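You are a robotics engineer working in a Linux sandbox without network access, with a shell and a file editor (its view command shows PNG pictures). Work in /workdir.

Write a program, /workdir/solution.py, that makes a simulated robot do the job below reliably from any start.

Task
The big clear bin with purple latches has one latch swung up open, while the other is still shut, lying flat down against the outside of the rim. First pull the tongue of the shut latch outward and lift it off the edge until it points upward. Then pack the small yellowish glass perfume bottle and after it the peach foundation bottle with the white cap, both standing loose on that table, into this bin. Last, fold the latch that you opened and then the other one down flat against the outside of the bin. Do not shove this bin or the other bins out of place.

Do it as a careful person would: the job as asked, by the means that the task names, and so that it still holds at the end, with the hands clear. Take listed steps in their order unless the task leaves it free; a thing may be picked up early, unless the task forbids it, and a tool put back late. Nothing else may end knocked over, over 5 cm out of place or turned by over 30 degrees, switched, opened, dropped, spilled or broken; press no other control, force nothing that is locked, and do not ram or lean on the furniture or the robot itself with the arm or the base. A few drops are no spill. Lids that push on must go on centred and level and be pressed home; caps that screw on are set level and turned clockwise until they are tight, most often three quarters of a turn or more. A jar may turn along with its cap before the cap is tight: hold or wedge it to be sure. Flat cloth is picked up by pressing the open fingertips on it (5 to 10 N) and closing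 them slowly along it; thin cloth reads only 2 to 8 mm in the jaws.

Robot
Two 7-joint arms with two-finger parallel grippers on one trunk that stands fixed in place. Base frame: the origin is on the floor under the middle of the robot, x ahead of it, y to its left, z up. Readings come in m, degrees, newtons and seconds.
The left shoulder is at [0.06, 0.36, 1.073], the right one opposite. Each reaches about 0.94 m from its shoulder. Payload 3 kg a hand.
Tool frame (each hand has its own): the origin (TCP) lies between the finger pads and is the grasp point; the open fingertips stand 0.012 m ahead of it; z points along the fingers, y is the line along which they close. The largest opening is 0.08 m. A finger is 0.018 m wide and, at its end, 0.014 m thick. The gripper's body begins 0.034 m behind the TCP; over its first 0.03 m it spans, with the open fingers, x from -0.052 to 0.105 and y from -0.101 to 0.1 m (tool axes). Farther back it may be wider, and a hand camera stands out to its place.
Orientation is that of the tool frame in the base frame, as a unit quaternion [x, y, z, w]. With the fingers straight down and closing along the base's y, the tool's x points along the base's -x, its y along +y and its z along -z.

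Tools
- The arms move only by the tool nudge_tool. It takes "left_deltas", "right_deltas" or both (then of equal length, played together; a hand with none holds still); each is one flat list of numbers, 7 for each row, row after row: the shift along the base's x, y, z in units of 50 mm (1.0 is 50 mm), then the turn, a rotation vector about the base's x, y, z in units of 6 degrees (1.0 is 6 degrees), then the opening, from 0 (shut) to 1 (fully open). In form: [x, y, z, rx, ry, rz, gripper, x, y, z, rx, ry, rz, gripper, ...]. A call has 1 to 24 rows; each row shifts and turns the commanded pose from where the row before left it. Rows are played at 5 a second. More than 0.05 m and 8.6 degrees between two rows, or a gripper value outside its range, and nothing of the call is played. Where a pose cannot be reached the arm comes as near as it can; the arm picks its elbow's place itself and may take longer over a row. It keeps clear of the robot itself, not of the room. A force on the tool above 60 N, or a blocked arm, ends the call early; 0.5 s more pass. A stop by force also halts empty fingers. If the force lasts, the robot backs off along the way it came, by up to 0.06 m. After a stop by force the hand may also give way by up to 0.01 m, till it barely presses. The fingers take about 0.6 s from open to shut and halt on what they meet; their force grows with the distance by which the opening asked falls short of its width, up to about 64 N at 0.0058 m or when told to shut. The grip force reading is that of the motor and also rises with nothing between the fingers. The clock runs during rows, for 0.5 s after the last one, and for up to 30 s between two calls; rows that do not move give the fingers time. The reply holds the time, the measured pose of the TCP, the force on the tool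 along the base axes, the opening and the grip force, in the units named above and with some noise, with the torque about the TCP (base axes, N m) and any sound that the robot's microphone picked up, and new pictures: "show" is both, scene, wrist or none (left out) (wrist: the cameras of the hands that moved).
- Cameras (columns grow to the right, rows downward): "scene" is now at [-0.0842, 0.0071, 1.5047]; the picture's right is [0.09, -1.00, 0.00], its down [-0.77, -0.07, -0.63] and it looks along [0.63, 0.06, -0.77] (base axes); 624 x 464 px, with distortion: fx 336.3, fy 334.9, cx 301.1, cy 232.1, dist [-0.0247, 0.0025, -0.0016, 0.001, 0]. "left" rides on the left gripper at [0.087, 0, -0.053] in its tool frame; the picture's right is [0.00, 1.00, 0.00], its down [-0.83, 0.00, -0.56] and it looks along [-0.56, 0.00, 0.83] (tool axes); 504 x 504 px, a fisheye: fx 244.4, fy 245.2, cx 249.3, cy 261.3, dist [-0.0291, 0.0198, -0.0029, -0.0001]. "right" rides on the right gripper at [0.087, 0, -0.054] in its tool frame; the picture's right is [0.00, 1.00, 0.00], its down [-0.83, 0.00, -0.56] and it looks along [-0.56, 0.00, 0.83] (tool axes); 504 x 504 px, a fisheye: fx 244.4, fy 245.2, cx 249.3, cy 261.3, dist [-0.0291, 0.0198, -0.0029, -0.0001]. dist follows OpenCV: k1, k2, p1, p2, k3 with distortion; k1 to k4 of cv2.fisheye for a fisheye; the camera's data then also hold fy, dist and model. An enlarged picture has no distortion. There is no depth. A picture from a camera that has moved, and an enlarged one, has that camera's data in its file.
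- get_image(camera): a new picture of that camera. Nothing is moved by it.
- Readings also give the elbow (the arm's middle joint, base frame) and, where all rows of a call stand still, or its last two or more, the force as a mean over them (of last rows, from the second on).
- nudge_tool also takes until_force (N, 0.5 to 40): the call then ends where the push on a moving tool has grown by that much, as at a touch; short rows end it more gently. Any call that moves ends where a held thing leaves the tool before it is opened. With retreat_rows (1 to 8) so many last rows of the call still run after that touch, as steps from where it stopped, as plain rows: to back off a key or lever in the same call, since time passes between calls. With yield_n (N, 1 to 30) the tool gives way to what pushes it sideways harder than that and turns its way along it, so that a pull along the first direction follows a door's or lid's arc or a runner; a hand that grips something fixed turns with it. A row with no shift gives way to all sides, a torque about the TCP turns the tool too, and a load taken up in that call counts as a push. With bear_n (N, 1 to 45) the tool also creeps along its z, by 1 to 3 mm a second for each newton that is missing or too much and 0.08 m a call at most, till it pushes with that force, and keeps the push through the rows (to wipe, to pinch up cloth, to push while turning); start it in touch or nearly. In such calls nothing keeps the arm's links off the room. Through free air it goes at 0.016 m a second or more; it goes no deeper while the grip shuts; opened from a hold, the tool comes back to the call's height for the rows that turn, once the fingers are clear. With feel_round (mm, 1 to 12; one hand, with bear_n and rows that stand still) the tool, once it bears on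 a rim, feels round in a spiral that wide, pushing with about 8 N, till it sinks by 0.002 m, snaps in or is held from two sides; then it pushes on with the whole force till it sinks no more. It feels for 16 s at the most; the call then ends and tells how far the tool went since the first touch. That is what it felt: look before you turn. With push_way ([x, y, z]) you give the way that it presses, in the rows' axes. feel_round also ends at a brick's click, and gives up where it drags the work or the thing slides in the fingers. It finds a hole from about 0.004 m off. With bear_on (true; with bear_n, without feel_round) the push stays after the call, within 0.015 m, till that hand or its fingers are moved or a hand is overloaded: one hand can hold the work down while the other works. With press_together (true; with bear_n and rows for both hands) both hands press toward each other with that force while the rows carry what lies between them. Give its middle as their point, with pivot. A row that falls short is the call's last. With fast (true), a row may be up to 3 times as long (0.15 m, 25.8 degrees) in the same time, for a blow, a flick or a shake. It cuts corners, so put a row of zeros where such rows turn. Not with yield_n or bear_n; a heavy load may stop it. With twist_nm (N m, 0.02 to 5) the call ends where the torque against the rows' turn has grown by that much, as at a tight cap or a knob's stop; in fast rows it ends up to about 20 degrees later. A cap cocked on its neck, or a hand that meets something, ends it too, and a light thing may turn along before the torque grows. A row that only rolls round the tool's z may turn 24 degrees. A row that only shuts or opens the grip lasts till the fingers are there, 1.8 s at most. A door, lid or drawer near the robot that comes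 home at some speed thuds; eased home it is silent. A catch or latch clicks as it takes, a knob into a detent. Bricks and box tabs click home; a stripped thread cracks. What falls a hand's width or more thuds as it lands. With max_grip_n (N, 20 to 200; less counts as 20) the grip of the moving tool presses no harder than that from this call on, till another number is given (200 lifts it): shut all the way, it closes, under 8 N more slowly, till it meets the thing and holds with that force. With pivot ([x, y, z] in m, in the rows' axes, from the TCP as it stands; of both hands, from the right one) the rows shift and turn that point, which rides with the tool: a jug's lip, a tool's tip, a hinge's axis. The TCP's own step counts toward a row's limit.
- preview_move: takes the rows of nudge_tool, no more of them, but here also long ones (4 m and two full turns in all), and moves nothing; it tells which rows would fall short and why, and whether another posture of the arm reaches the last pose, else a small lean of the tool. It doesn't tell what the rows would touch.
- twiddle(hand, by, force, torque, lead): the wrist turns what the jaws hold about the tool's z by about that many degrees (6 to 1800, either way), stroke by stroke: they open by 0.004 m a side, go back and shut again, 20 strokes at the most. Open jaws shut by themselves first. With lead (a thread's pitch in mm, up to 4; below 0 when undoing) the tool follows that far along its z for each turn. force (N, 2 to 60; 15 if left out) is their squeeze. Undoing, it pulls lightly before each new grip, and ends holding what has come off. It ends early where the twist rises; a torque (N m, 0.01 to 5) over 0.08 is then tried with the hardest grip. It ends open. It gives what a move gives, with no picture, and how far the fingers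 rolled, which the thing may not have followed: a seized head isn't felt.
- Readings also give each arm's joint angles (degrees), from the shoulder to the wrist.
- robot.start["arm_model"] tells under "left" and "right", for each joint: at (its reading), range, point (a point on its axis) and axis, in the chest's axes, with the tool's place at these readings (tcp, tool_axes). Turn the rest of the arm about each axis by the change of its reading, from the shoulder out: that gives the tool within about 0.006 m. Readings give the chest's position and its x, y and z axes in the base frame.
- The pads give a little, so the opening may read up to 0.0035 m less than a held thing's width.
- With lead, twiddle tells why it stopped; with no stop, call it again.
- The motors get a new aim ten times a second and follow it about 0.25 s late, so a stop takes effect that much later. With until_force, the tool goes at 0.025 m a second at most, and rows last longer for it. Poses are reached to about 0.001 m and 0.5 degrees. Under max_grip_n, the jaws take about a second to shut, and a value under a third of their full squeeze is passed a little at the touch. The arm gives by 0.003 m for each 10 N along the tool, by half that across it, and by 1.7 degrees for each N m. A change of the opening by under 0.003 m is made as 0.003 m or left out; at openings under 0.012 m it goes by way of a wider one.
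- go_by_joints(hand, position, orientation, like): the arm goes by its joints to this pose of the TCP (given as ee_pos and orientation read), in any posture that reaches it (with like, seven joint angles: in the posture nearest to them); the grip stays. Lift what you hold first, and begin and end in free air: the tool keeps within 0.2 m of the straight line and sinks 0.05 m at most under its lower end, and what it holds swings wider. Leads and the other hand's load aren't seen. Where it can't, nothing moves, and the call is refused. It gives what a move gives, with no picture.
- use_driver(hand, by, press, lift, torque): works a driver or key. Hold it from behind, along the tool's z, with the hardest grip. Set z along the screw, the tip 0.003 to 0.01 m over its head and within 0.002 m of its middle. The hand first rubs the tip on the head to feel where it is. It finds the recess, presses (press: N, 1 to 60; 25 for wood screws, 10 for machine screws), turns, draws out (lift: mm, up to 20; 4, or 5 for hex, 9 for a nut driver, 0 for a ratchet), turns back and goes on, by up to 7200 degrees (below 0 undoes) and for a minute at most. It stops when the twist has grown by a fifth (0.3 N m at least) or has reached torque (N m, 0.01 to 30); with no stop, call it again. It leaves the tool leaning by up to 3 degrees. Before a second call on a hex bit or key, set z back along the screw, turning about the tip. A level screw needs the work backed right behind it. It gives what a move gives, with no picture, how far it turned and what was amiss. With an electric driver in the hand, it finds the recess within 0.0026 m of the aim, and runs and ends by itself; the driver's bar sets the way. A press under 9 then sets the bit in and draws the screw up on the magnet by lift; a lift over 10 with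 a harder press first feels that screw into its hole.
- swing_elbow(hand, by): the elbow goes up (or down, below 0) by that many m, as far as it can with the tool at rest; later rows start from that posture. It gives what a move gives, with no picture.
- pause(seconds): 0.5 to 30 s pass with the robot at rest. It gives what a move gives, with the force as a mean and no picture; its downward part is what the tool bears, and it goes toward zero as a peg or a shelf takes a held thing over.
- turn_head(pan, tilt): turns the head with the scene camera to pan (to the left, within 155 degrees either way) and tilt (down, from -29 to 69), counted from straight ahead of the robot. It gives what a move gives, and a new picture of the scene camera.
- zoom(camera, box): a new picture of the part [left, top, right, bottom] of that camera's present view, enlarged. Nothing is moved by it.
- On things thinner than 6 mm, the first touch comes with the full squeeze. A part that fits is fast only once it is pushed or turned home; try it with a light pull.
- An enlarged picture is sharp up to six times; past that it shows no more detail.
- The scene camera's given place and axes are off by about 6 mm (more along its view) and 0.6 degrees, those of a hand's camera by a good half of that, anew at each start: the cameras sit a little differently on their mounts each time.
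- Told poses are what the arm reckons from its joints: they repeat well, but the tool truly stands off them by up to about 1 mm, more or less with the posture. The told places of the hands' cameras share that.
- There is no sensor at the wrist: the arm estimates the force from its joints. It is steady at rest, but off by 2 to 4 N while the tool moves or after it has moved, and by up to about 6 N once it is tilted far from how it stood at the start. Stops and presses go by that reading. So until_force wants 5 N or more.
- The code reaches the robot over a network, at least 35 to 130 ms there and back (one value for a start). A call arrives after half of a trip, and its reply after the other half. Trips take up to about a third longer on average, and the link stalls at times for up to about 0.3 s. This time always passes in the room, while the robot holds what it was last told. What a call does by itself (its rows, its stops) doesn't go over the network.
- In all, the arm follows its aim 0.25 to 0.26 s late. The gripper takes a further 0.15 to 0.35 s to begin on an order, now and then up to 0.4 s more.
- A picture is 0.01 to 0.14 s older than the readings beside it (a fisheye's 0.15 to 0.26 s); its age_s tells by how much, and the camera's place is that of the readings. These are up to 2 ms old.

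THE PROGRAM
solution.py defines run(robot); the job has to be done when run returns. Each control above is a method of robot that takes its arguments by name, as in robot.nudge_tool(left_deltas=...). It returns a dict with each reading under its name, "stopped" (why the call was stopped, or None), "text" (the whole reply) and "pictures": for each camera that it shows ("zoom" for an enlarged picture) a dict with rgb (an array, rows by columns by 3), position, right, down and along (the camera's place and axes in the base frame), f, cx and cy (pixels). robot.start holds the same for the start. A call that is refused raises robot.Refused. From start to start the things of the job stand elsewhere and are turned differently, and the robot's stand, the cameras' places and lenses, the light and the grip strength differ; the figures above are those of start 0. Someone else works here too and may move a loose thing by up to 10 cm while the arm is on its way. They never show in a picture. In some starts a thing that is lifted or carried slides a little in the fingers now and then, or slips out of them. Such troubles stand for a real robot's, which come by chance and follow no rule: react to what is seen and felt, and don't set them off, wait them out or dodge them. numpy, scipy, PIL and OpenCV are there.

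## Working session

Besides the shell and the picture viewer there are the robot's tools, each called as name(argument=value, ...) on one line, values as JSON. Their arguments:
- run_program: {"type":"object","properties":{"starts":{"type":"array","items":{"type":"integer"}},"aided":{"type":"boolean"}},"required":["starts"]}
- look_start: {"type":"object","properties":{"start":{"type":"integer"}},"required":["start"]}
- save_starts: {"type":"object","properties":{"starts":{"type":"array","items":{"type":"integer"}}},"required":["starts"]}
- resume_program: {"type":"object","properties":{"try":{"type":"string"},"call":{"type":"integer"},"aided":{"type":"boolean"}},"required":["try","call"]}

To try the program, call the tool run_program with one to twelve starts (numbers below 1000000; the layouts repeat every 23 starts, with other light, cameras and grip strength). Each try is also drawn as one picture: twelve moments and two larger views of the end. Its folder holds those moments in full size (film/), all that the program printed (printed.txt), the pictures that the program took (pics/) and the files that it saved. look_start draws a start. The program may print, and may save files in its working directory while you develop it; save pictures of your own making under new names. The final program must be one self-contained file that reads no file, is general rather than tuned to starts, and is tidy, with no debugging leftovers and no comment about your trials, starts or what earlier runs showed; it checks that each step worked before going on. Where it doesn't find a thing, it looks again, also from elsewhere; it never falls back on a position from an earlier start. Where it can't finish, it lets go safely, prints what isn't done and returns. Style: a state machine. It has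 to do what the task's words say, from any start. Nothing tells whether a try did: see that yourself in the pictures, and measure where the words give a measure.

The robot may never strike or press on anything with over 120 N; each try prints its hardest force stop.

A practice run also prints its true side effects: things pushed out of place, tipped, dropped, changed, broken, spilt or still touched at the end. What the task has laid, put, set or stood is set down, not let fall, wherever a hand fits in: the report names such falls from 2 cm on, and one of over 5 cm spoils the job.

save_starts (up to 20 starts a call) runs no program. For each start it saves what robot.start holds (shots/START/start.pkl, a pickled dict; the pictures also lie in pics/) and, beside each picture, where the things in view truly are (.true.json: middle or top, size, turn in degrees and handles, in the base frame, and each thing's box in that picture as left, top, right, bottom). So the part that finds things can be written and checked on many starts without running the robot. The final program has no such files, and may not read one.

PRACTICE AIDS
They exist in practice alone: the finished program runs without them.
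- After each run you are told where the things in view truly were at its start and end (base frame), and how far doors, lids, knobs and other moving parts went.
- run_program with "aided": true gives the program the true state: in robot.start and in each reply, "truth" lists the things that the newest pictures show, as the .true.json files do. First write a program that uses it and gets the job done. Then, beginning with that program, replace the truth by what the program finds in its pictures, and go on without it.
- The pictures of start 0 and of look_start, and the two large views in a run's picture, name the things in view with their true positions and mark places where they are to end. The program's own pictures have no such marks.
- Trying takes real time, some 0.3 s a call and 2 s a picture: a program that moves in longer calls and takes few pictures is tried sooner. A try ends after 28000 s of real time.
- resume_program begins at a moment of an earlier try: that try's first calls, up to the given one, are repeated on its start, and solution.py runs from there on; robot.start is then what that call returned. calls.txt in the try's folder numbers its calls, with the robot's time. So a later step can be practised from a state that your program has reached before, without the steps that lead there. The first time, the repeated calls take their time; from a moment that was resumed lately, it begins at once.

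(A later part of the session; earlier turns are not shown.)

run_program(starts=[2302,2307,2312,2320], aided=true)

```text
start 2302: the program ran to its end; ended at 716 s after 599 calls; force stops 0; side effects: foundations found on the floor; foundations found was dropped, not set down; peach foundation bottle was let fall 77 cm into its place; picture: runs/062_start2302/film.png
truly, at the start (base frame, m): purple bin latch middle [0.502, -0.427, 0.917], turned to 0.0 degrees (shut 0.0, open 180.0); slim perfume bottle middle [0.391, -0.733, 0.794], turned -149.0 degrees; brow kit bin middle [0.645, -0.305, 0.839], turned -50.0 degrees; peach foundation bottle middle [0.252, -0.697, 0.808], turned -75.0 degrees; purple bin latch middle [0.789, -0.184, 0.934], turned to 180.0 degrees (shut 0.0, open 180.0); navy brow kit middle [0.593, -0.391, 0.831], turned 58.0 degrees
truly, at the end (base frame, m): purple bin latch middle [0.504, -0.426, 0.934], turned to 180.0 degrees (shut 0.0, open 180.0); slim perfume bottle middle [0.711, -0.299, 0.846], turned -113.0 degrees; brow kit bin middle [0.65, -0.308, 0.839], turned -51.0 degrees; peach foundation bottle middle [0.213, -0.212, 0.026], turned -139.0 degrees; purple bin latch middle [0.797, -0.191, 0.934], turned to 180.0 degrees (shut 0.0, open 180.0)
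truly, parts that move: purple bin latch turns from 0 (shut) to 180 (open) degrees: 0 at the start, 0 to 0 on the way, 0 at the end; purple bin latch turns from 0 (shut) to 180 (open) degrees: 180 at the start, 180 to 180 on the way, 180 at the end; purple bin latch turns from 0 (shut) to 180 (open) degrees: 0 at the start, 0 to 0 on the way, 0 at the end; purple bin latch turns from 0 (shut) to 180 (open) degrees: 0.3 at the start, 0.3 to 0.3 on the way, 0.3 at the end; purple bin latch turns from 0 (shut) to 180 (open) degrees: 180 at the start, 180 to 180 on the way, 180 at the end; purple bin latch turns from 0 (shut) to 180 (open) degrees: 30.2 at the start, 30.2 to 180 on the way, 180 at the end; purple bin latch turns from 0 (shut) to 180 (open) degrees: 180 at the start, 180 to 180 on the way, 180 at the end
PICK: the right hand did not get through: stopped in row 5 (right hand): the force on the tool changed by as much as was asked; the commanded pose now lies on the row's line, as far along as the tool got
PICK: the right hand gets no view of [ 0.45 -0.58  0.79]
PULL_OUT: the foundation bottle is not where it was seen
SURVEY_TABLE: the foundation bottle is nowhere in view
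SURVEY_TABLE: the foundation bottle is nowhere in view
SURVEY_TABLE: the foundation bottle is nowhere in view
Not done: pack the foundation bottle; fold the latch that was shut; fold the other latch.

start 2307: the program ran to its end; ended at 710 s after 493 calls; force stops 0; side effects: none; picture: runs/062_start2307/film.png
truly, at the start (base frame, m): purple bin latch middle [0.689, 0.168, 0.905], turned to 0.0 degrees (shut 0.0, open 180.0); slim perfume bottle middle [0.75, -0.004, 0.781], turned -151.0 degrees; brow kit bin middle [0.671, 0.355, 0.826], turned 5.0 degrees; peach foundation bottle middle [0.652, -0.246, 0.795], turned 114.0 degrees; purple bin latch middle [0.654, 0.543, 0.922], turned to 180.0 degrees (shut 0.0, open 180.0); cream brow kit middle [0.625, 0.416, 0.782], turned 113.0 degrees; mascara bag middle [0.609, 0.433, 0.758], turned 96.0 degrees
truly, at the end (base frame, m): purple bin latch middle [0.687, 0.169, 0.921], turned to 180.0 degrees (shut 0.0, open 180.0); slim perfume bottle middle [0.694, 0.413, 0.833], turned 111.0 degrees; brow kit bin middle [0.67, 0.356, 0.826], turned 5.0 degrees; peach foundation bottle middle [0.625, 0.417, 0.847], turned 47.0 degrees; purple bin latch middle [0.654, 0.543, 0.922], turned to 180.0 degrees (shut 0.0, open 180.0); wand concealer bag middle [0.445, 0.825, 0.893], turned -19.0 degrees; wand concealer bag middle [0.286, 0.792, 0.831], turned 169.0 degrees; wand concealer bag middle [0.319, 0.896, 0.887], turned 4.0 degrees; wand concealer bag middle [0.41, 0.802, 0.838], turned 5.0 degrees
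truly, parts that move: purple bin latch turns from 0 (shut) to 180 (open) degrees: 0 at the start, 0 to 0 on the way, 0 at the end; purple bin latch turns from 0 (shut) to 180 (open) degrees: 180 at the start, 180 to 180 on the way, 180 at the end; purple bin latch turns from 0 (shut) to 180 (open) degrees: 0 at the start, 0 to 0.2 on the way, 0.2 at the end; purple bin latch turns from 0 (shut) to 180 (open) degrees: 180 at the start, 180 to 180 on the way, 180 at the end; purple bin latch turns from 0 (shut) to 180 (open) degrees: 30.8 at the start, 30.2 to 180 on the way, 180 at the end
STOW: the foundation bottle is not in the fingers
Done.

start 2312: the program ran to its end; ended at 631 s after 440 calls; force stops 0; side effects: none; picture: runs/062_start2312/film.png
truly, at the start (base frame, m): purple bin latch middle [0.757, 0.0, 0.915], turned to 0.0 degrees (shut 0.0, open 180.0); slim perfume bottle middle [0.621, -0.497, 0.792], turned 75.0 degrees; brow kit bin middle [0.768, 0.187, 0.837], turned -4.0 degrees; peach foundation bottle middle [0.719, -0.408, 0.806], turned -81.0 degrees; purple bin latch middle [0.78, 0.375, 0.932], turned to 180.0 degrees (shut 0.0, open 180.0); mascara bag middle [0.71, 0.107, 0.805], turned 83.0 degrees; cream brow kit middle [0.732, 0.254, 0.793], turned 104.0 degrees
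truly, at the end (base frame, m): purple bin latch middle [0.759, 0.006, 0.932], turned to 180.0 degrees (shut 0.0, open 180.0); slim perfume bottle middle [0.803, 0.243, 0.844], turned 55.0 degrees; brow kit bin middle [0.769, 0.194, 0.837], turned -3.0 degrees; peach foundation bottle middle [0.733, 0.254, 0.858], turned -100.0 degrees; purple bin latch middle [0.779, 0.382, 0.932], turned to 180.0 degrees (shut 0.0, open 180.0); wand concealer bag middle [0.504, 0.775, 0.897], turned -5.0 degrees; wand concealer bag middle [0.456, 0.678, 0.841], turned 159.0 degrees; lip balm bag middle [0.315, 0.637, 0.794], turned 177.0 degrees; lip balm bag middle [0.248, 0.656, 0.796], turned -54.0 degrees; wand concealer bag middle [0.321, 0.711, 0.799], turned -92.0 degrees; wand concealer bag middle [0.361, 0.717, 0.802], turned -54.0 degrees; wand concealer bag middle [0.478, 0.801, 0.863], turned 171.0 degrees; bagged bin middle [0.244, 0.716, 0.804], turned -4.0 degrees
truly, parts that move: purple bin latch turns from 0 (shut) to 180 (open) degrees: 0 at the start, 0 to 0.2 on the way, 0.2 at the end; purple bin latch turns from 0 (shut) to 180 (open) degrees: 180 at the start, 180 to 180 on the way, 180 at the end; purple bin latch turns from 0 (shut) to 180 (open) degrees: 28.1 at the start, 28.1 to 180 on the way, 180 at the end; purple bin latch turns from 0 (shut) to 180 (open) degrees: 180 at the start, 180 to 180 on the way, 180 at the end; purple bin latch turns from 0 (shut) to 180 (open) degrees: 180 at the start, 180 to 180 on the way, 180 at the end; purple bin latch turns from 0 (shut) to 180 (open) degrees: 180 at the start, 180 to 180 on the way, 180 at the end; purple bin latch turns from 0 (shut) to 180 (open) degrees: 180 at the start, 180 to 180 on the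 way, 180 at the end
Done.

start 2320: the program ran to its end; ended at 3411 s after 2189 calls; force stops 0; side effects: l6 stick was pushed out of place; l6 stick was pushed out of place; l6 stick was pushed out of place; picture: runs/062_start2320/film.png
truly, at the start (base frame, m): purple bin latch middle [0.685, -0.041, 0.913], turned to 0.0 degrees (shut 0.0, open 180.0); slim perfume bottle middle [0.779, -0.357, 0.79], turned -145.0 degrees; brow kit bin middle [0.7, 0.147, 0.835], turned -4.0 degrees; peach foundation bottle middle [0.708, -0.253, 0.804], turned 55.0 degrees; purple bin latch middle [0.715, 0.334, 0.93], turned to 180.0 degrees (shut 0.0, open 180.0); cream brow kit middle [0.665, 0.214, 0.791], turned 103.0 degrees; mascara bag middle [0.652, 0.233, 0.767], turned 86.0 degrees; cream brow kit middle [0.735, 0.198, 0.791], turned 107.0 degrees; mascara bag middle [0.641, 0.067, 0.803], turned 82.0 degrees; navy brow kit middle [0.724, 0.05, 0.827], turned 104.0 degrees
truly, at the end (base frame, m): purple bin latch middle [0.687, -0.038, 0.93], turned to 180.0 degrees (shut 0.0, open 180.0); slim perfume bottle middle [0.735, 0.199, 0.842], turned 94.0 degrees; brow kit bin middle [0.701, 0.149, 0.835], turned -4.0 degrees; peach foundation bottle middle [0.674, -0.071, 0.803], turned 137.0 degrees; purple bin latch middle [0.715, 0.337, 0.93], turned to 180.0 degrees (shut 0.0, open 180.0); wand concealer bag middle [0.47, 0.791, 0.895], turned -2.0 degrees; wand concealer bag middle [0.427, 0.691, 0.84], turned 163.0 degrees; lip balm bag middle [0.289, 0.643, 0.792], turned 180.0 degrees; wand concealer bag middle [0.443, 0.815, 0.861], turned 174.0 degrees; wand concealer bag middle [0.291, 0.717, 0.797], turned -89.0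 degrees; wand concealer bag middle [0.33, 0.726, 0.8], turned -51.0 degrees; lip balm bag middle [0.221, 0.658, 0.794], turned -51.0 degrees; wand concealer bag middle [0.589, 0.707, 0.902], turned -25.0 degrees
truly, parts that move: purple bin latch turns from 0 (shut) to 180 (open) degrees: 0 at the start, 0 to 0 on the way, 0 at the end; purple bin latch turns from 0 (shut) to 180 (open) degrees: 180 at the start, 180 to 180 on the way, 180 at the end; purple bin latch turns from 0 (shut) to 180 (open) degrees: 0 at the start, 0 to 0 on the way, 0 at the end; purple bin latch turns from 0 (shut) to 180 (open) degrees: 180 at the start, 180 to 180 on the way, 180 at the end; purple bin latch turns from 0 (shut) to 180 (open) degrees: 0.4 at the start, 0.4 to 0.4 on the way, 0.4 at the end; purple bin latch turns from 0 (shut) to 180 (open) degrees: 180 at the start, 180 to 180 on the way, 180 at the end; purple bin latch turns from 0 (shut) to 180 (open) degrees: 22.6 at the start, 22.6 to 123.7 on the way, 123.7 at the end; purple bin latch turns from 0 (shut) to 180 (open) degrees: 180 at the start, 180 to 180 on the way, 180 at the end
STOW: the perfume bottle is not in the fingers
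SET_ASIDE: the perfume bottle is not in the fingers
SET_ASIDE: the perfume bottle is not in the fingers
SET_ASIDE: the perfume bottle is not in the fingers
RAKE: no hand gets at the perfume bottle
RAKE: no hand gets at the perfume bottle
PICK: the perfume bottle is not in the fingers
SET_ASIDE: something is in the way of the bottle
SET_ASIDE: the foundation bottle is not in the fingers
PICK: the foundation bottle is not where it was seen
PICK: the foundation bottle is not where it was seen
SURVEY_TABLE: the foundation bottle is nowhere in view
SURVEY_TABLE: the foundation bottle is nowhere in view
SURVEY_TABLE: the foundation bottle is nowhere in view
Not done: pack the foundation bottle; fold the latch that was shut; fold the other latch.
```

```bash
cd /workdir && cat > tr.sh <<'E'
#!/bin/bash
grep -v "cannot\|latch [36]\|cartons\|== find_\|== survey\|pair" runs/$1/trace.txt | sed 's/stopped in row [0-9]* ([a-z]* hand)://; s/; the commanded.*//; s/ tq .* g [0-9]*//; s/None//; s/  */ /g; s/\[ /[/g; s/the force on the tool changed by as much as was asked/touch/' | cut -c1-125
E
chmod +x tr.sh; ./tr.sh 062_start2302 | sed -n '/STOOD/,$p' | grep -v " True .* lean [0-9] w \(60\|59\|48\)" | head -62
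```

```text
 STOOD at -0.083
== pick t=395
PICK: the right hand gets no view of [0.45 -0.58 0.79]
 right False [0.395 -0.412 1.057] to [0.3 -0.62 1.223] lean 48 w 59.8 [-0.3 0.7 0.8] 
 elbow [-0.0279, -0.524, 1.341] [-0.078, -0.332, 1.368] [-21.9, -39.2, -17.8, 130.6, -11.3, 87.4, -35.3] 
 find foun 3 (0, ([0.476, -0.371, 0.769])) 0.36 [([37., -1., -39.])]
== pick t=412
 find foun 3 (1, ([0.438, -0.371, 0.811])) 0.39 [([-1., -1., 3.])]
== pull_out t=424
 right True [0.408 -0.396 0.875] to [0.408 -0.396 0.875] lean 50 w 61.7 [0. 1.3 2. ] 
 right True [0.434 -0.373 0.846] to [0.434 -0.374 0.845] lean 50 w 61.7 [-0.2 -0.3 1.1] 
 right True [0.434 -0.373 0.846] to [0.434 -0.374 0.845] lean 50 w 33.8 [-0.2 -0.1 4.8] 
 find foun 3 (1, ([0.409, -0.32 , 0.811])) 0.01 [([196., -108., 785.])]
 find foun 4 (1, ([0.319, -0.375, 0.811])) 0.01 [([106., -163., 785.])]
PULL_OUT: the foundation bottle is not where it was seen
 find foun 3 (1, ([-0.072, -1.031, 0.811])) 0.07 [([-285., -819., 785.])]
 find foun 3 (1, ([-0.064, -1.001, 0.811])) 0.06 [([-277., -789., 785.])]
 find foun 3 (0, ([0.78 , -0.736, 0.769])) 0.14 [([567., -524., 743.])]
 find foun 3 (0, ([0.673, -0.235, 0.818])) 0.14 [([460., -23., 792.])]
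 find foun 3 (0, ([0.692, -0.241, 0.774])) 0.15 [([479., -29., 748.])]
 find foun 3 (0, ([0.676, -0.229, 0.804])) 0.15 [([463., -17., 778.])]
 find foun 3 (0, ([0.671, -0.221, 0.844])) 0.10 [([458., -9., 818.])]
 find foun 3 (1, ([0.663, -0.276, 0.86 ])) 0.12 [([450., -64., 834.])]
 find foun 3 (1, ([0.671, -0.279, 0.816])) 0.13 [([458., -67., 790.])]
 find foun 3 (1, ([0.666, -0.278, 0.846])) 0.13 [([453., -66., 820.])]
 find foun 3 (1, ([0.653, -0.277, 0.886])) 0.10 [([440., -65., 860.])]
SURVEY_TABLE: the foundation bottle is nowhere in view
 elbow [0.1562, -0.1759, 1.3251] [-0.0781, -0.3318, 1.3679] [-21.9, -39.2, -17.9, 130.5, -11.1, 87.4, -35.3] 
 find foun 3 (1, ([-0.074, -1.034, 0.811])) 0.07 [([-287., -822., 785.])]
 find foun 3 (1, ([-0.252, -1.182, 0.811])) 0.07 [([-465., -970., 785.])]
 find foun 3 (1, ([0.752, -0.537, 0.811])) 0.08 [([539., -325., 785.])]
 find foun 3 (0, ([0.682, -0.223, 0.818])) 0.14 [([469., -11., 792.])]
 find foun 3 (0, ([0.699, -0.233, 0.774])) 0.15 [([486., -21., 748.])]
 find foun 3 (0, ([0.688, -0.225, 0.804])) 0.15 [([475., -13., 778.])]
 find foun 3 (1, ([0.666, -0.238, 0.886])) 0.05 [([453., -26., 860.])]
 find foun 3 (1, ([0.663, -0.274, 0.86 ])) 0.11 [([450., -62., 834.])]
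 find foun 3 (1, ([0.674, -0.275, 0.816])) 0.12 [([461., -63., 790.])]
 find foun 3 (1, ([0.667, -0.275, 0.846])) 0.11 [([454., -63., 820.])]
 find foun 3 (1, ([0.655, -0.276, 0.886])) 0.10 [([442., -64., 860.])]
SURVEY_TABLE: the foundation bottle is nowhere in view
 elbow [0.144, -0.1792, 1.331] [-0.0778, -0.3309, 1.3669] [-22.1, -39.2, -17.8, 130.7, -11.2, 87.2, -35.4] 
 find foun 3 (1, ([-0.073, -1.03 , 0.811])) 0.08 [([-286., -818., 785.])]
 find foun 3 (1, ([-0.066, -1.003, 0.811])) 0.06 [([-279., -791., 785.])]
 find foun 3 (0, ([0.776, -0.736, 0.769])) 0.12 [([563., -524., 743.])]
 find foun 3 (0, ([0.67 , -0.236, 0.818])) 0.14 [([457., -24., 792.])]
 find foun 3 (0, ([0.69 , -0.238, 0.774])) 0.14 [([477., -26., 748.])]
 find foun 3 (0, ([0.686, -0.23 , 0.804])) 0.14 [([473., -18., 778.])]
 find foun 3 (0, ([0.672, -0.217, 0.844])) 0.10 [([459., -5., 818.])]
 find foun 3 (1, ([0.663, -0.275, 0.86 ])) 0.10 [([450., -63., 834.])]
 find foun 3 (1, ([0.674, -0.275, 0.816])) 0.13 [([461., -63., 790.])]
 find foun 3 (1, ([0.667, -0.276, 0.846])) 0.11 [([454., -64., 820.])]
 find foun 3 (1, ([0.655, -0.277, 0.886])) 0.10 [([442., -65., 860.])]
SURVEY_TABLE: the foundation bottle is nowhere in view
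 elbow [0.1471, -0.1779, 1.33] [-0.0781, -0.332, 1.367] [-22.0, -39.2, -17.9, 130.7, -11.2, 87.2, -35.5] 
Not done: pack the foundation bottle; fold the latch that was shut; fold the other latch.
```

```bash
cd /workdir && ./tr.sh 062_start2320 | grep -v " True .* w \(60\|59\|48\)\|find .... 1 \|find foun 3 (1, (\[0.70" | awk '/find/ && $(NF-3)+0<0.25 && /\) 0\.[012]/ {next} {print}' | sed 's/ \[(.*//; s/== //' | sed -n '4,175p' | cut -c1-100 | sed 's/ True / T /; s/ False / F /; s/ to \[[^]]*\]//; s/0\.\([0-9][0-9]\)[0-9]/.\1/g; s/right/R/; s/left/L/' | tr '\n' '|' | cut -c1-9000
```

```text
 find perf 3 (1, ([0.78 , -.35, 0.79 ])) 0.78|pick t=171| find perf 3 (1, ([0.78 , -.35, 0.79 ])) 0.87| R T [.78 -.35 0.81 ] lean 24 w 34.4 [1.8 1.9 -1.6] |set_aside t=203| R F [.66 -.11 .81] lean 24 w 34.4 [0.8 -0.6 -0.7] touch| R F [.66 -.11 .81] lean 24 w 34.4 [1.2 -0.5 0.8] touch| find perf 3 (1, ([.66, -0.11 , 0.79 ])) 0.81| R T [.66 -.11 .80] lean 50 w 35.7 [0.3 -0.9 -0.8] | R F [.61 -.05 .81] lean 50 w 35.0 [2. 0.7 5. ] touch| STOOD at -.07|pick t=268| find perf 3 (1, ([.61, -.05, 0.79 ])) 0.82| R T [.61 -.05 .81] lean 42 w 35.5 [-0.3 0.2 3.7] |set_aside t=299| R F [.66 -.11 .81] lean 40 w 35.3 [1.4 0.9 1.4] touch| R F [.66 -.11 .81] lean 40 w 35.3 [1. 0.8 0.5] touch|pick t=321| find perf 3 (1, ([.66, -0.11 , 0.79 ])) 0.85| L T [.66 -.11 0.81 ] lean 0 w 35.0 [1.9 -1. 0.3] |stow t=358| L F [.66 -.11 .92] lean 2 w 29.1 [0.7 -1.7 -0.1] the held thing|STOW: the perfume bottle is not in the fingers| find perf 3 (0, ([0.71 , -.12, .76])) 0.67|pick t=422| find perf 3 (0, ([.70, -.12, .76])) 0.64| R T [.70 -.25 .84] lean 0 w 33.4 [0.8 0. 0.8] |set_aside t=464| R F [.64 -.21 .84] lean 0 w 33.4 [0.9 0.4 0.6] touch| R F [.64 -.21 .84] lean 0 w 33.4 [0.5 1.1 1.5] touch|pick t=477| find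 perf 3 (0, ([.70, -.12, .76])) 0.61| find foun 3 (1, ([.64, -.21, .80])) 0.73| R T [.64 -.21 .84] lean 0 w 33.4 [-0.1 0. -0.6] |set_aside t=516| R F [.64 -.21 .84] lean 0 w 33.4 [1.4 0.9 -1. ] touch| R F [.64 -.21 .84] lean 0 w 33.4 [-0.5 1.1 0.4] touch|pick t=529| find perf 3 (0, ([.70, -.12, .76])) 0.60| find foun 3 (1, ([.64, -.21, .80])) 0.76| R T [0.65 -.21 .84] lean 0 w 33.4 [2.5 -0.4 -0.4] |set_aside t=569| R F [.64 -.21 .84] lean 0 w 33.4 [0.6 0.8 0.7] touch| R F [.64 -.21 .84] lean 0 w 33.4 [2.1 1.7 -1.1] touch|pick t=581| find perf 3 (0, ([.70, -.12, .76])) 0.64| find foun 3 (1, ([.64, -.21, .80])) 0.73| R T [.64 -.21 .84] lean 0 w 33.4 [1.3 1.5 -1.1] |set_aside t=621| R F [.64 -.23 .86] lean 0 w 32.9 [1.8 -0.6 -0.4] touch| R F [.64 -.23 .86] lean 0 w 32.9 [1.8 -0.3 -0.5] touch|pick t=632| find perf 3 (0, ([.70, -.12, .76])) 0.65| find foun 3 (1, ([.64, -.23, .80])) 0.73| R T [.64 -.23 .89] lean 0 w 58.9 [3.7 0.9 1.3] | R T [.64 -.23 .84] lean 0 w 58.9 [1.2 0.9 0.7] | R T [.64 -.23 .84] lean 0 w 33.4 [1.2 0.8 0.6] |set_aside t=672| R F [.64 -.23 .84] lean 0 w 33.4 [2.7 0.1 0.4] touch| R F [.64 -.23 .84] lean 0 w 33.4 [1.3 -0.3 0. ] touch|pick t=685| find perf 3 (0, ([.70, -.12, .76])) 0.66| find foun 3 (1, ([.64, -.23, .80])) 0.73| R T [.64 -.23 .84] lean 0 w 33.4 [2. -0.1 0.2] |set_aside t=725| R F [.64 -.23 .86] lean 0 w 33.1 [2.5 -0.7 0.1] touch| R F [.64 -.23 .86] lean 0 w 33.1 [2.1 -0.2 0.2] touch|pick t=736| find perf 3 (0, ([.70, -.12, .76])) 0.67| find foun 3 (1, ([0.65 , -.23, .80])) 0.72| R T [0.65 -.23 .84] lean 0 w 33.4 [1.1 -1.2 3. ] |set_aside t=777| R F [.64 -.21 .84] lean 0 w 33.4 [2. 0. 0.3] touch| R F [.64 -.21 .84] lean 0 w 33.4 [2.9 1.4 1.2] touch|pick t=789| find perf 3 (0, ([.70, -.12, .76])) 0.61| find foun 3 (1, ([.64, -.21, .80])) 0.74|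 R T [.64 -.21 .84] lean 0 w 33.4 [1.8 1.3 -1.4] |set_aside t=831| R F [.64 -.21 .84] lean 0 w 33.4 [0.8 0.8 0.7] touch| R F [.64 -.21 .84] lean 0 w 33.4 [0.3 1.1 0.2] touch|pick t=843| find perf 3 (0, ([.70, -.12, .76])) 0.63| find foun 3 (1, ([.64, -.21, .80])) 0.72| R T [.64 -.21 .84] lean 0 w 33.4 [0.9 0.6 1. ] |set_aside t=886| R F [.64 -.21 .86] lean 0 w 33.1 [1.2 0.9 0.9] touch| R F [.64 -.21 .86] lean 0 w 33.1 [2. 0.4 0.8] touch|pick t=898| find perf 3 (0, ([.70, -.12, .76])) 0.61| find foun 3 (1, ([.64, -.21, .80])) 0.73| R T [.64 -.21 .84] lean 0 w 33.4 [0.2 1.4 0.6] |set_aside t=939| R F [.64 -.21 .84] lean 0 w 33.4 [2.6 1.6 0.8] touch| R F [.64 -.21 .84] lean 0 w 33.4 [1.7 1.1 0.8] touch|pick t=952| find perf 3 (0, ([.70, -.12, .76])) 0.60| find foun 3 (1, ([0.65 , -.21, .80])) 0.74| R T [0.65 -.21 .84] lean 0 w 33.4 [2.6 0. 0.6] |set_aside t=994| R F [.64 -.21 .84] lean 0 w 33.4 [0.7 1.7 -1.3] touch| R F [.64 -.21 .84] lean 0 w 33.4 [1.3 1.9 -0.7] touch|pick t=1007| find perf 3 (0, ([.70, -.12, .76])) 0.62| find foun 3 (1, ([.64, -.21, .80])) 0.76|rake t=1029| R T [.70 -.12 .79] lean 20 w 0.0 [2.3 0.8 1.6] | R T [.69 -.09 .79] lean 20 w 0.0 [-0.1 0.2 -0.5] | R T [.69 -.09 .76] lean 20 w 0.0 [3.3 1.7 0.8] | find perf 3 (0, ([.72, -.18, .76])) 0.63|pick t=1092| find perf 3 (0, ([.72, -.18, .76])) 0.56| R T [.72 -.18 .81] lean 0 w 61.7 [0.9 2.1 0.6] | R T [.72 -.18 .76] lean 0 w 61.7 [1.8 0.1 0.6] | R T [.72 -.18 .76] lean 0 w 35.0 [1.9 0.1 0.7] |set_aside t=1129| R F [0.69 -.49 .77] lean 0 w 34.8 [1.3 0.5 0.5] touch| R F [.68 -.49 .77] lean 0 w 34.8 [0.9 1. -0.8] touch|pick t=1152| find perf 3 (0, ([0.69 , -.49, .76])) 0.74| R T [0.67 -.49 .76] lean 0 w 34.8 [2.5 -0.8 0.7] |set_aside t=1187| R F [.68 -.37 .76] lean 0 w 34.6 [1. 1. -0.9] touch| R F [.68 -.37 .76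] lean 0 w 34.6 [0.1 1.3 0. ] touch|pick t=1201| find perf 3 (0, ([.70, -.37, .76])) 0.73| R T [.68 -.37 .76] lean 0 w 34.8 [1.6 1.5 -0.3] |set_aside t=1235| R F [.68 -.43 .77] lean 0 w 34.6 [1.6 2.3 0.5] touch| R F [.68 -.43 .77] lean 0 w 34.6 [1.4 1.8 -2.4] touch|pick t=1254| find perf 3 (0, ([.70, -.43, .76])) 0.78| R T [.70 -.43 .81] lean 20 w 61.6 [2.3 2.9 0.8] | R T [.70 -.43 .76] lean 20 w 61.6 [0.8 1.8 -0.5] | R T [.70 -.43 .76] lean 20 w 35.0 [1.4 1. 1.7] |set_aside t=1287| R F [.68 -.57 .78] lean 20 w 35.0 [2.7 1.1 -1.1] touch| R F [.68 -.57 .78] lean 20 w 35.0 [1.1 1.3 -2.9] touch|pick t=1306| find perf 3 (0, ([0.69 , -.57, .76])) 0.72| R T [.67 -.56 .76] lean 20 w 34.8 [1.4 1.6 2.3] |set_aside t=1340| R F [.78 -.33 .76] lean 20 w 34.6 [1.3 2.2 -1. ] touch| R F [.78 -.33 .76] lean 20 w 34.6 [1.1 1. 0.3] touch|pick t=1361| find perf 3 (0, ([.79, -.35, .76])) 0.78| R T [.78 -.33 .81] lean 20 w 61.6 [2.7 4.2 -0.1] | R T [.78 -.33 .76] lean 20 w 61.6 [0.9 2.2 0.2] | R T [.78 -.33 .76] lean 20 w 34.8 [0.9 2.2 0.2] |set_aside t=1397| R F [.70 -.33 .76] lean 20 w 34.8 [1.9 3.1 1.1] touch| R F [0.71 -.33 .76] lean 20 w 34.8 [2. 2.3 1. ] touch|pick t=1420| find perf 3 (0, ([.72, -.32, .76])) 0.74| R T [.70 -.33 .81] lean 20 w 61.7 [1.8 3.1 0.9] | R T [.70 -.33 .76] lean 20 w 61.7 [1.1 2. 0. ] | R T [.70 -.33 .76] lean 20 w 34.6 [1.1 2. 0. ] |set_aside t=1456| R F [.66 -.33 .76] lean 20 w 34.6 [1.5 1.1 1.7] touch| R F [.66 -.33 .76] lean 20 w 34.6 [0.2 2.3 1.1] touch|pick t=1470| find perf 3 (0, ([.68, -.32, .76])) 0.73| R T [.66 -.33 .81] lean 20 w 61.6 [1.9 1.3 -0.4] | R T [.66 -.33 .76] lean 20 w 61.6 [0.6 2.4 1.4] | R T [.66 -.33 .76] lean 20 w 34.6 [0.6 2.4 1.4] |set_aside t=1505| R F [.78 -.33 .76] lean 20 w 34.6 [1.1 2.1 -0.6] touch| R F [.78 -.33 .76] lean 20 w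 34.6 [0. 1.8 -0.7] touch|pick t=1529| find perf 3 (0, ([.79, -.35, .76])) 0.77| R T [.79 -.35 .81] lean 20 w 61.6 [0.6 1. 0.2] | R T [.79 -.35 .76] lean 20 w 61.6 [1.3 1.9 1.1] |
```

View /workdir/runs/062_start2320/film.png

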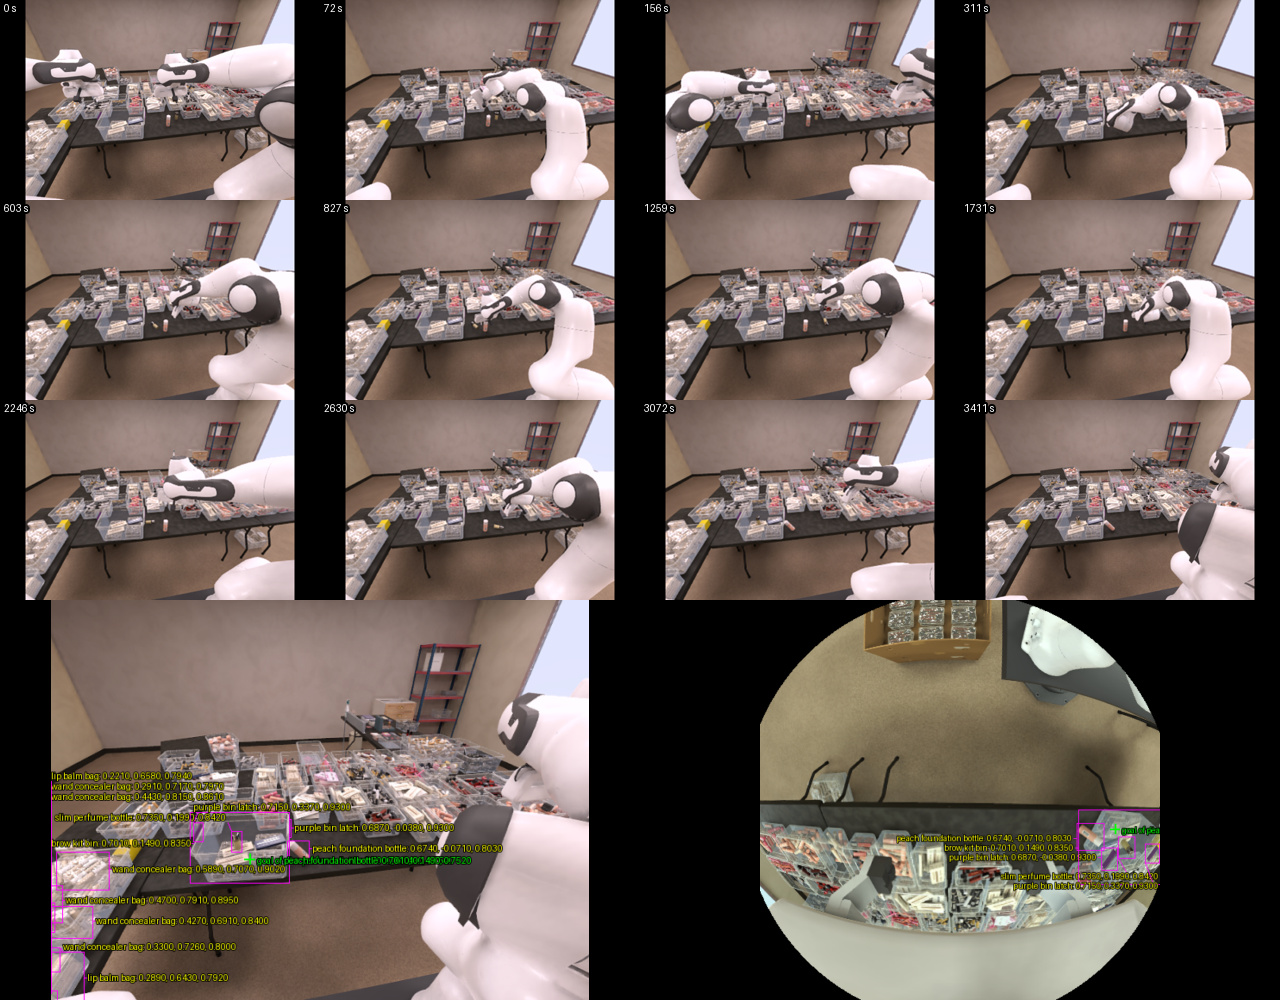

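```bash
cd /workdir && ./tr.sh 062_start2320 | grep -B4 -A2 "^[A-Z_]*: " | grep -v "find foun 3 (1, (\[0.6[45]\| True .* w \(60\|59\|61\)" | sed 's/== //; s/ True / T /; s/ False / F /; s/0\.\([0-9][0-9]\)[0-9]/.\1/g; s/right/R/; s/left/L/' | cut -c1-105 | sed -n '7,56p' | tr '\n' '|'
```

```text
--| R T [.66 -.57 .76] to [.66 -.57 .76] lean 20 w 35.2 [0.6 1.5 0.3] |set_aside t=1671| R F [.66 -.55 .84] to [.68 -.37 .84] lean 20 w 13.1 [2.1 1.4 -0.3] the held thing L the tool|SET_ASIDE: the perfume bottle is not in the fingers| find perf 3 (0, ([.67, -.58, .76])) 0.72 [([2., 0., 2.])]|--| R T [0.63 -.60 .76] to [0.63 -.60 .76] lean 0 w 34.6 [0.5 1.7 -0.6] |set_aside t=1929| R F [0.63 -.60 .84] to [.68 -.37 .84] lean 0 w 28.7 [1.6 1.6 0.4] the held thing L the tool|SET_ASIDE: the perfume bottle is not in the fingers| find perf 3 (0, ([.65, -0.61 , .76])) 0.65 [([1., -0., 2.])]|--| R T [.62 -0.6 .76] to [0.63 -.60 .76] lean 0 w 34.6 [1.4 0.5 0.6] |set_aside t=1986| R F [.63 -.58 .84] to [.68 -.37 .84] lean 1 w 16.9 [0.5 1.4 0.3] the held thing L the tool|SET_ASIDE: the perfume bottle is not in the fingers| find perf 3 (0, ([.65, -.60, .76])) 0.70 [([0., 1., 2.])]|--| R F [.76 -.11 .76] to [.76 -.11 .74] lean 20 w 34.6 [3.3 0.3 1.5] touch|pick t=2125| find perf 3 (0, ([.76, -.09, .76])) 0.75 [([1., -4., 1.])]|rake t=2138|RAKE: no hand gets at the perfume bottle| find perf 3 (0, ([0.77 , -.08, .76])) 0.57 [([4., 1., 2.])]|pick t=2157| find perf 3 (0, ([.76, -0.09 , .76])) 0.74 [([1., -1., 1.])]|rake t=2169|RAKE: no hand gets at the perfume bottle| find perf 3 (0, ([0.77 , -.08, .76])) 0.54 [([4., 0., 2.])]|--| find perf 1 (0, ([.76, -.09, .76])) 0.68 [([0., -5., 1.])]| R T [.76 -0.11 .76] to [.76 -0.11 .76] lean 20 w 34.8 [2.4 0.7 0.6] | R F [0.77 -0.11 .79] to [.76 -0.11 .78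] lean 20 w 6.7 [1.5 0.9 5.4] the held thing L the tool|PICK: the perfume bottle is not in the fingers| elbow [-.13, -.551, 1.2521] [-.12, -0.43, 1.3311] [6.8, -48.9, -35.1, 129.2, -25.6, 93.7, -19.5] | find perf 3 (0, ([.76, -.08, .76])) 0.51 [([3., 1., 2.])]|--| R T [.76 -.10 .76] to [.76 -.10 .76] lean 20 w 34.6 [2.2 2.5 -0.5] |set_aside t=2286| R F [.78 -.33 .80] to [.78 -.33 .74] lean 20 w 34.8 [2.6 2.9 -3. ] touch| R F [.78 -.33 .80] to [.78 -.33 .74] lean 20 w 34.8 [1. 2.2 -1.6] touch|SET_ASIDE: something is in the way of the bottle| R F [.78 -.33 .79] to [.78 -.33 .74] lean 20 w 34.8 [1.6 2.5 -1.6] touch| R F [.78 -.33 .76] to [.78 -.33 .74] lean 20 w 34.6 [2.3 1.3 0.6] touch|--| R T [.66 -0.11 .84] to [.66 -.11 .84] lean 0 w 33.4 [1.3 0.4 0.7] |set_aside t=3009| R F [.66 -.11 .89] to [.66 -.11 .89] lean 0 w 27.6 [-0.2 0.1 1.1] the held thing L the tool|SET_ASIDE: the foundation bottle is not in the fingers|
```

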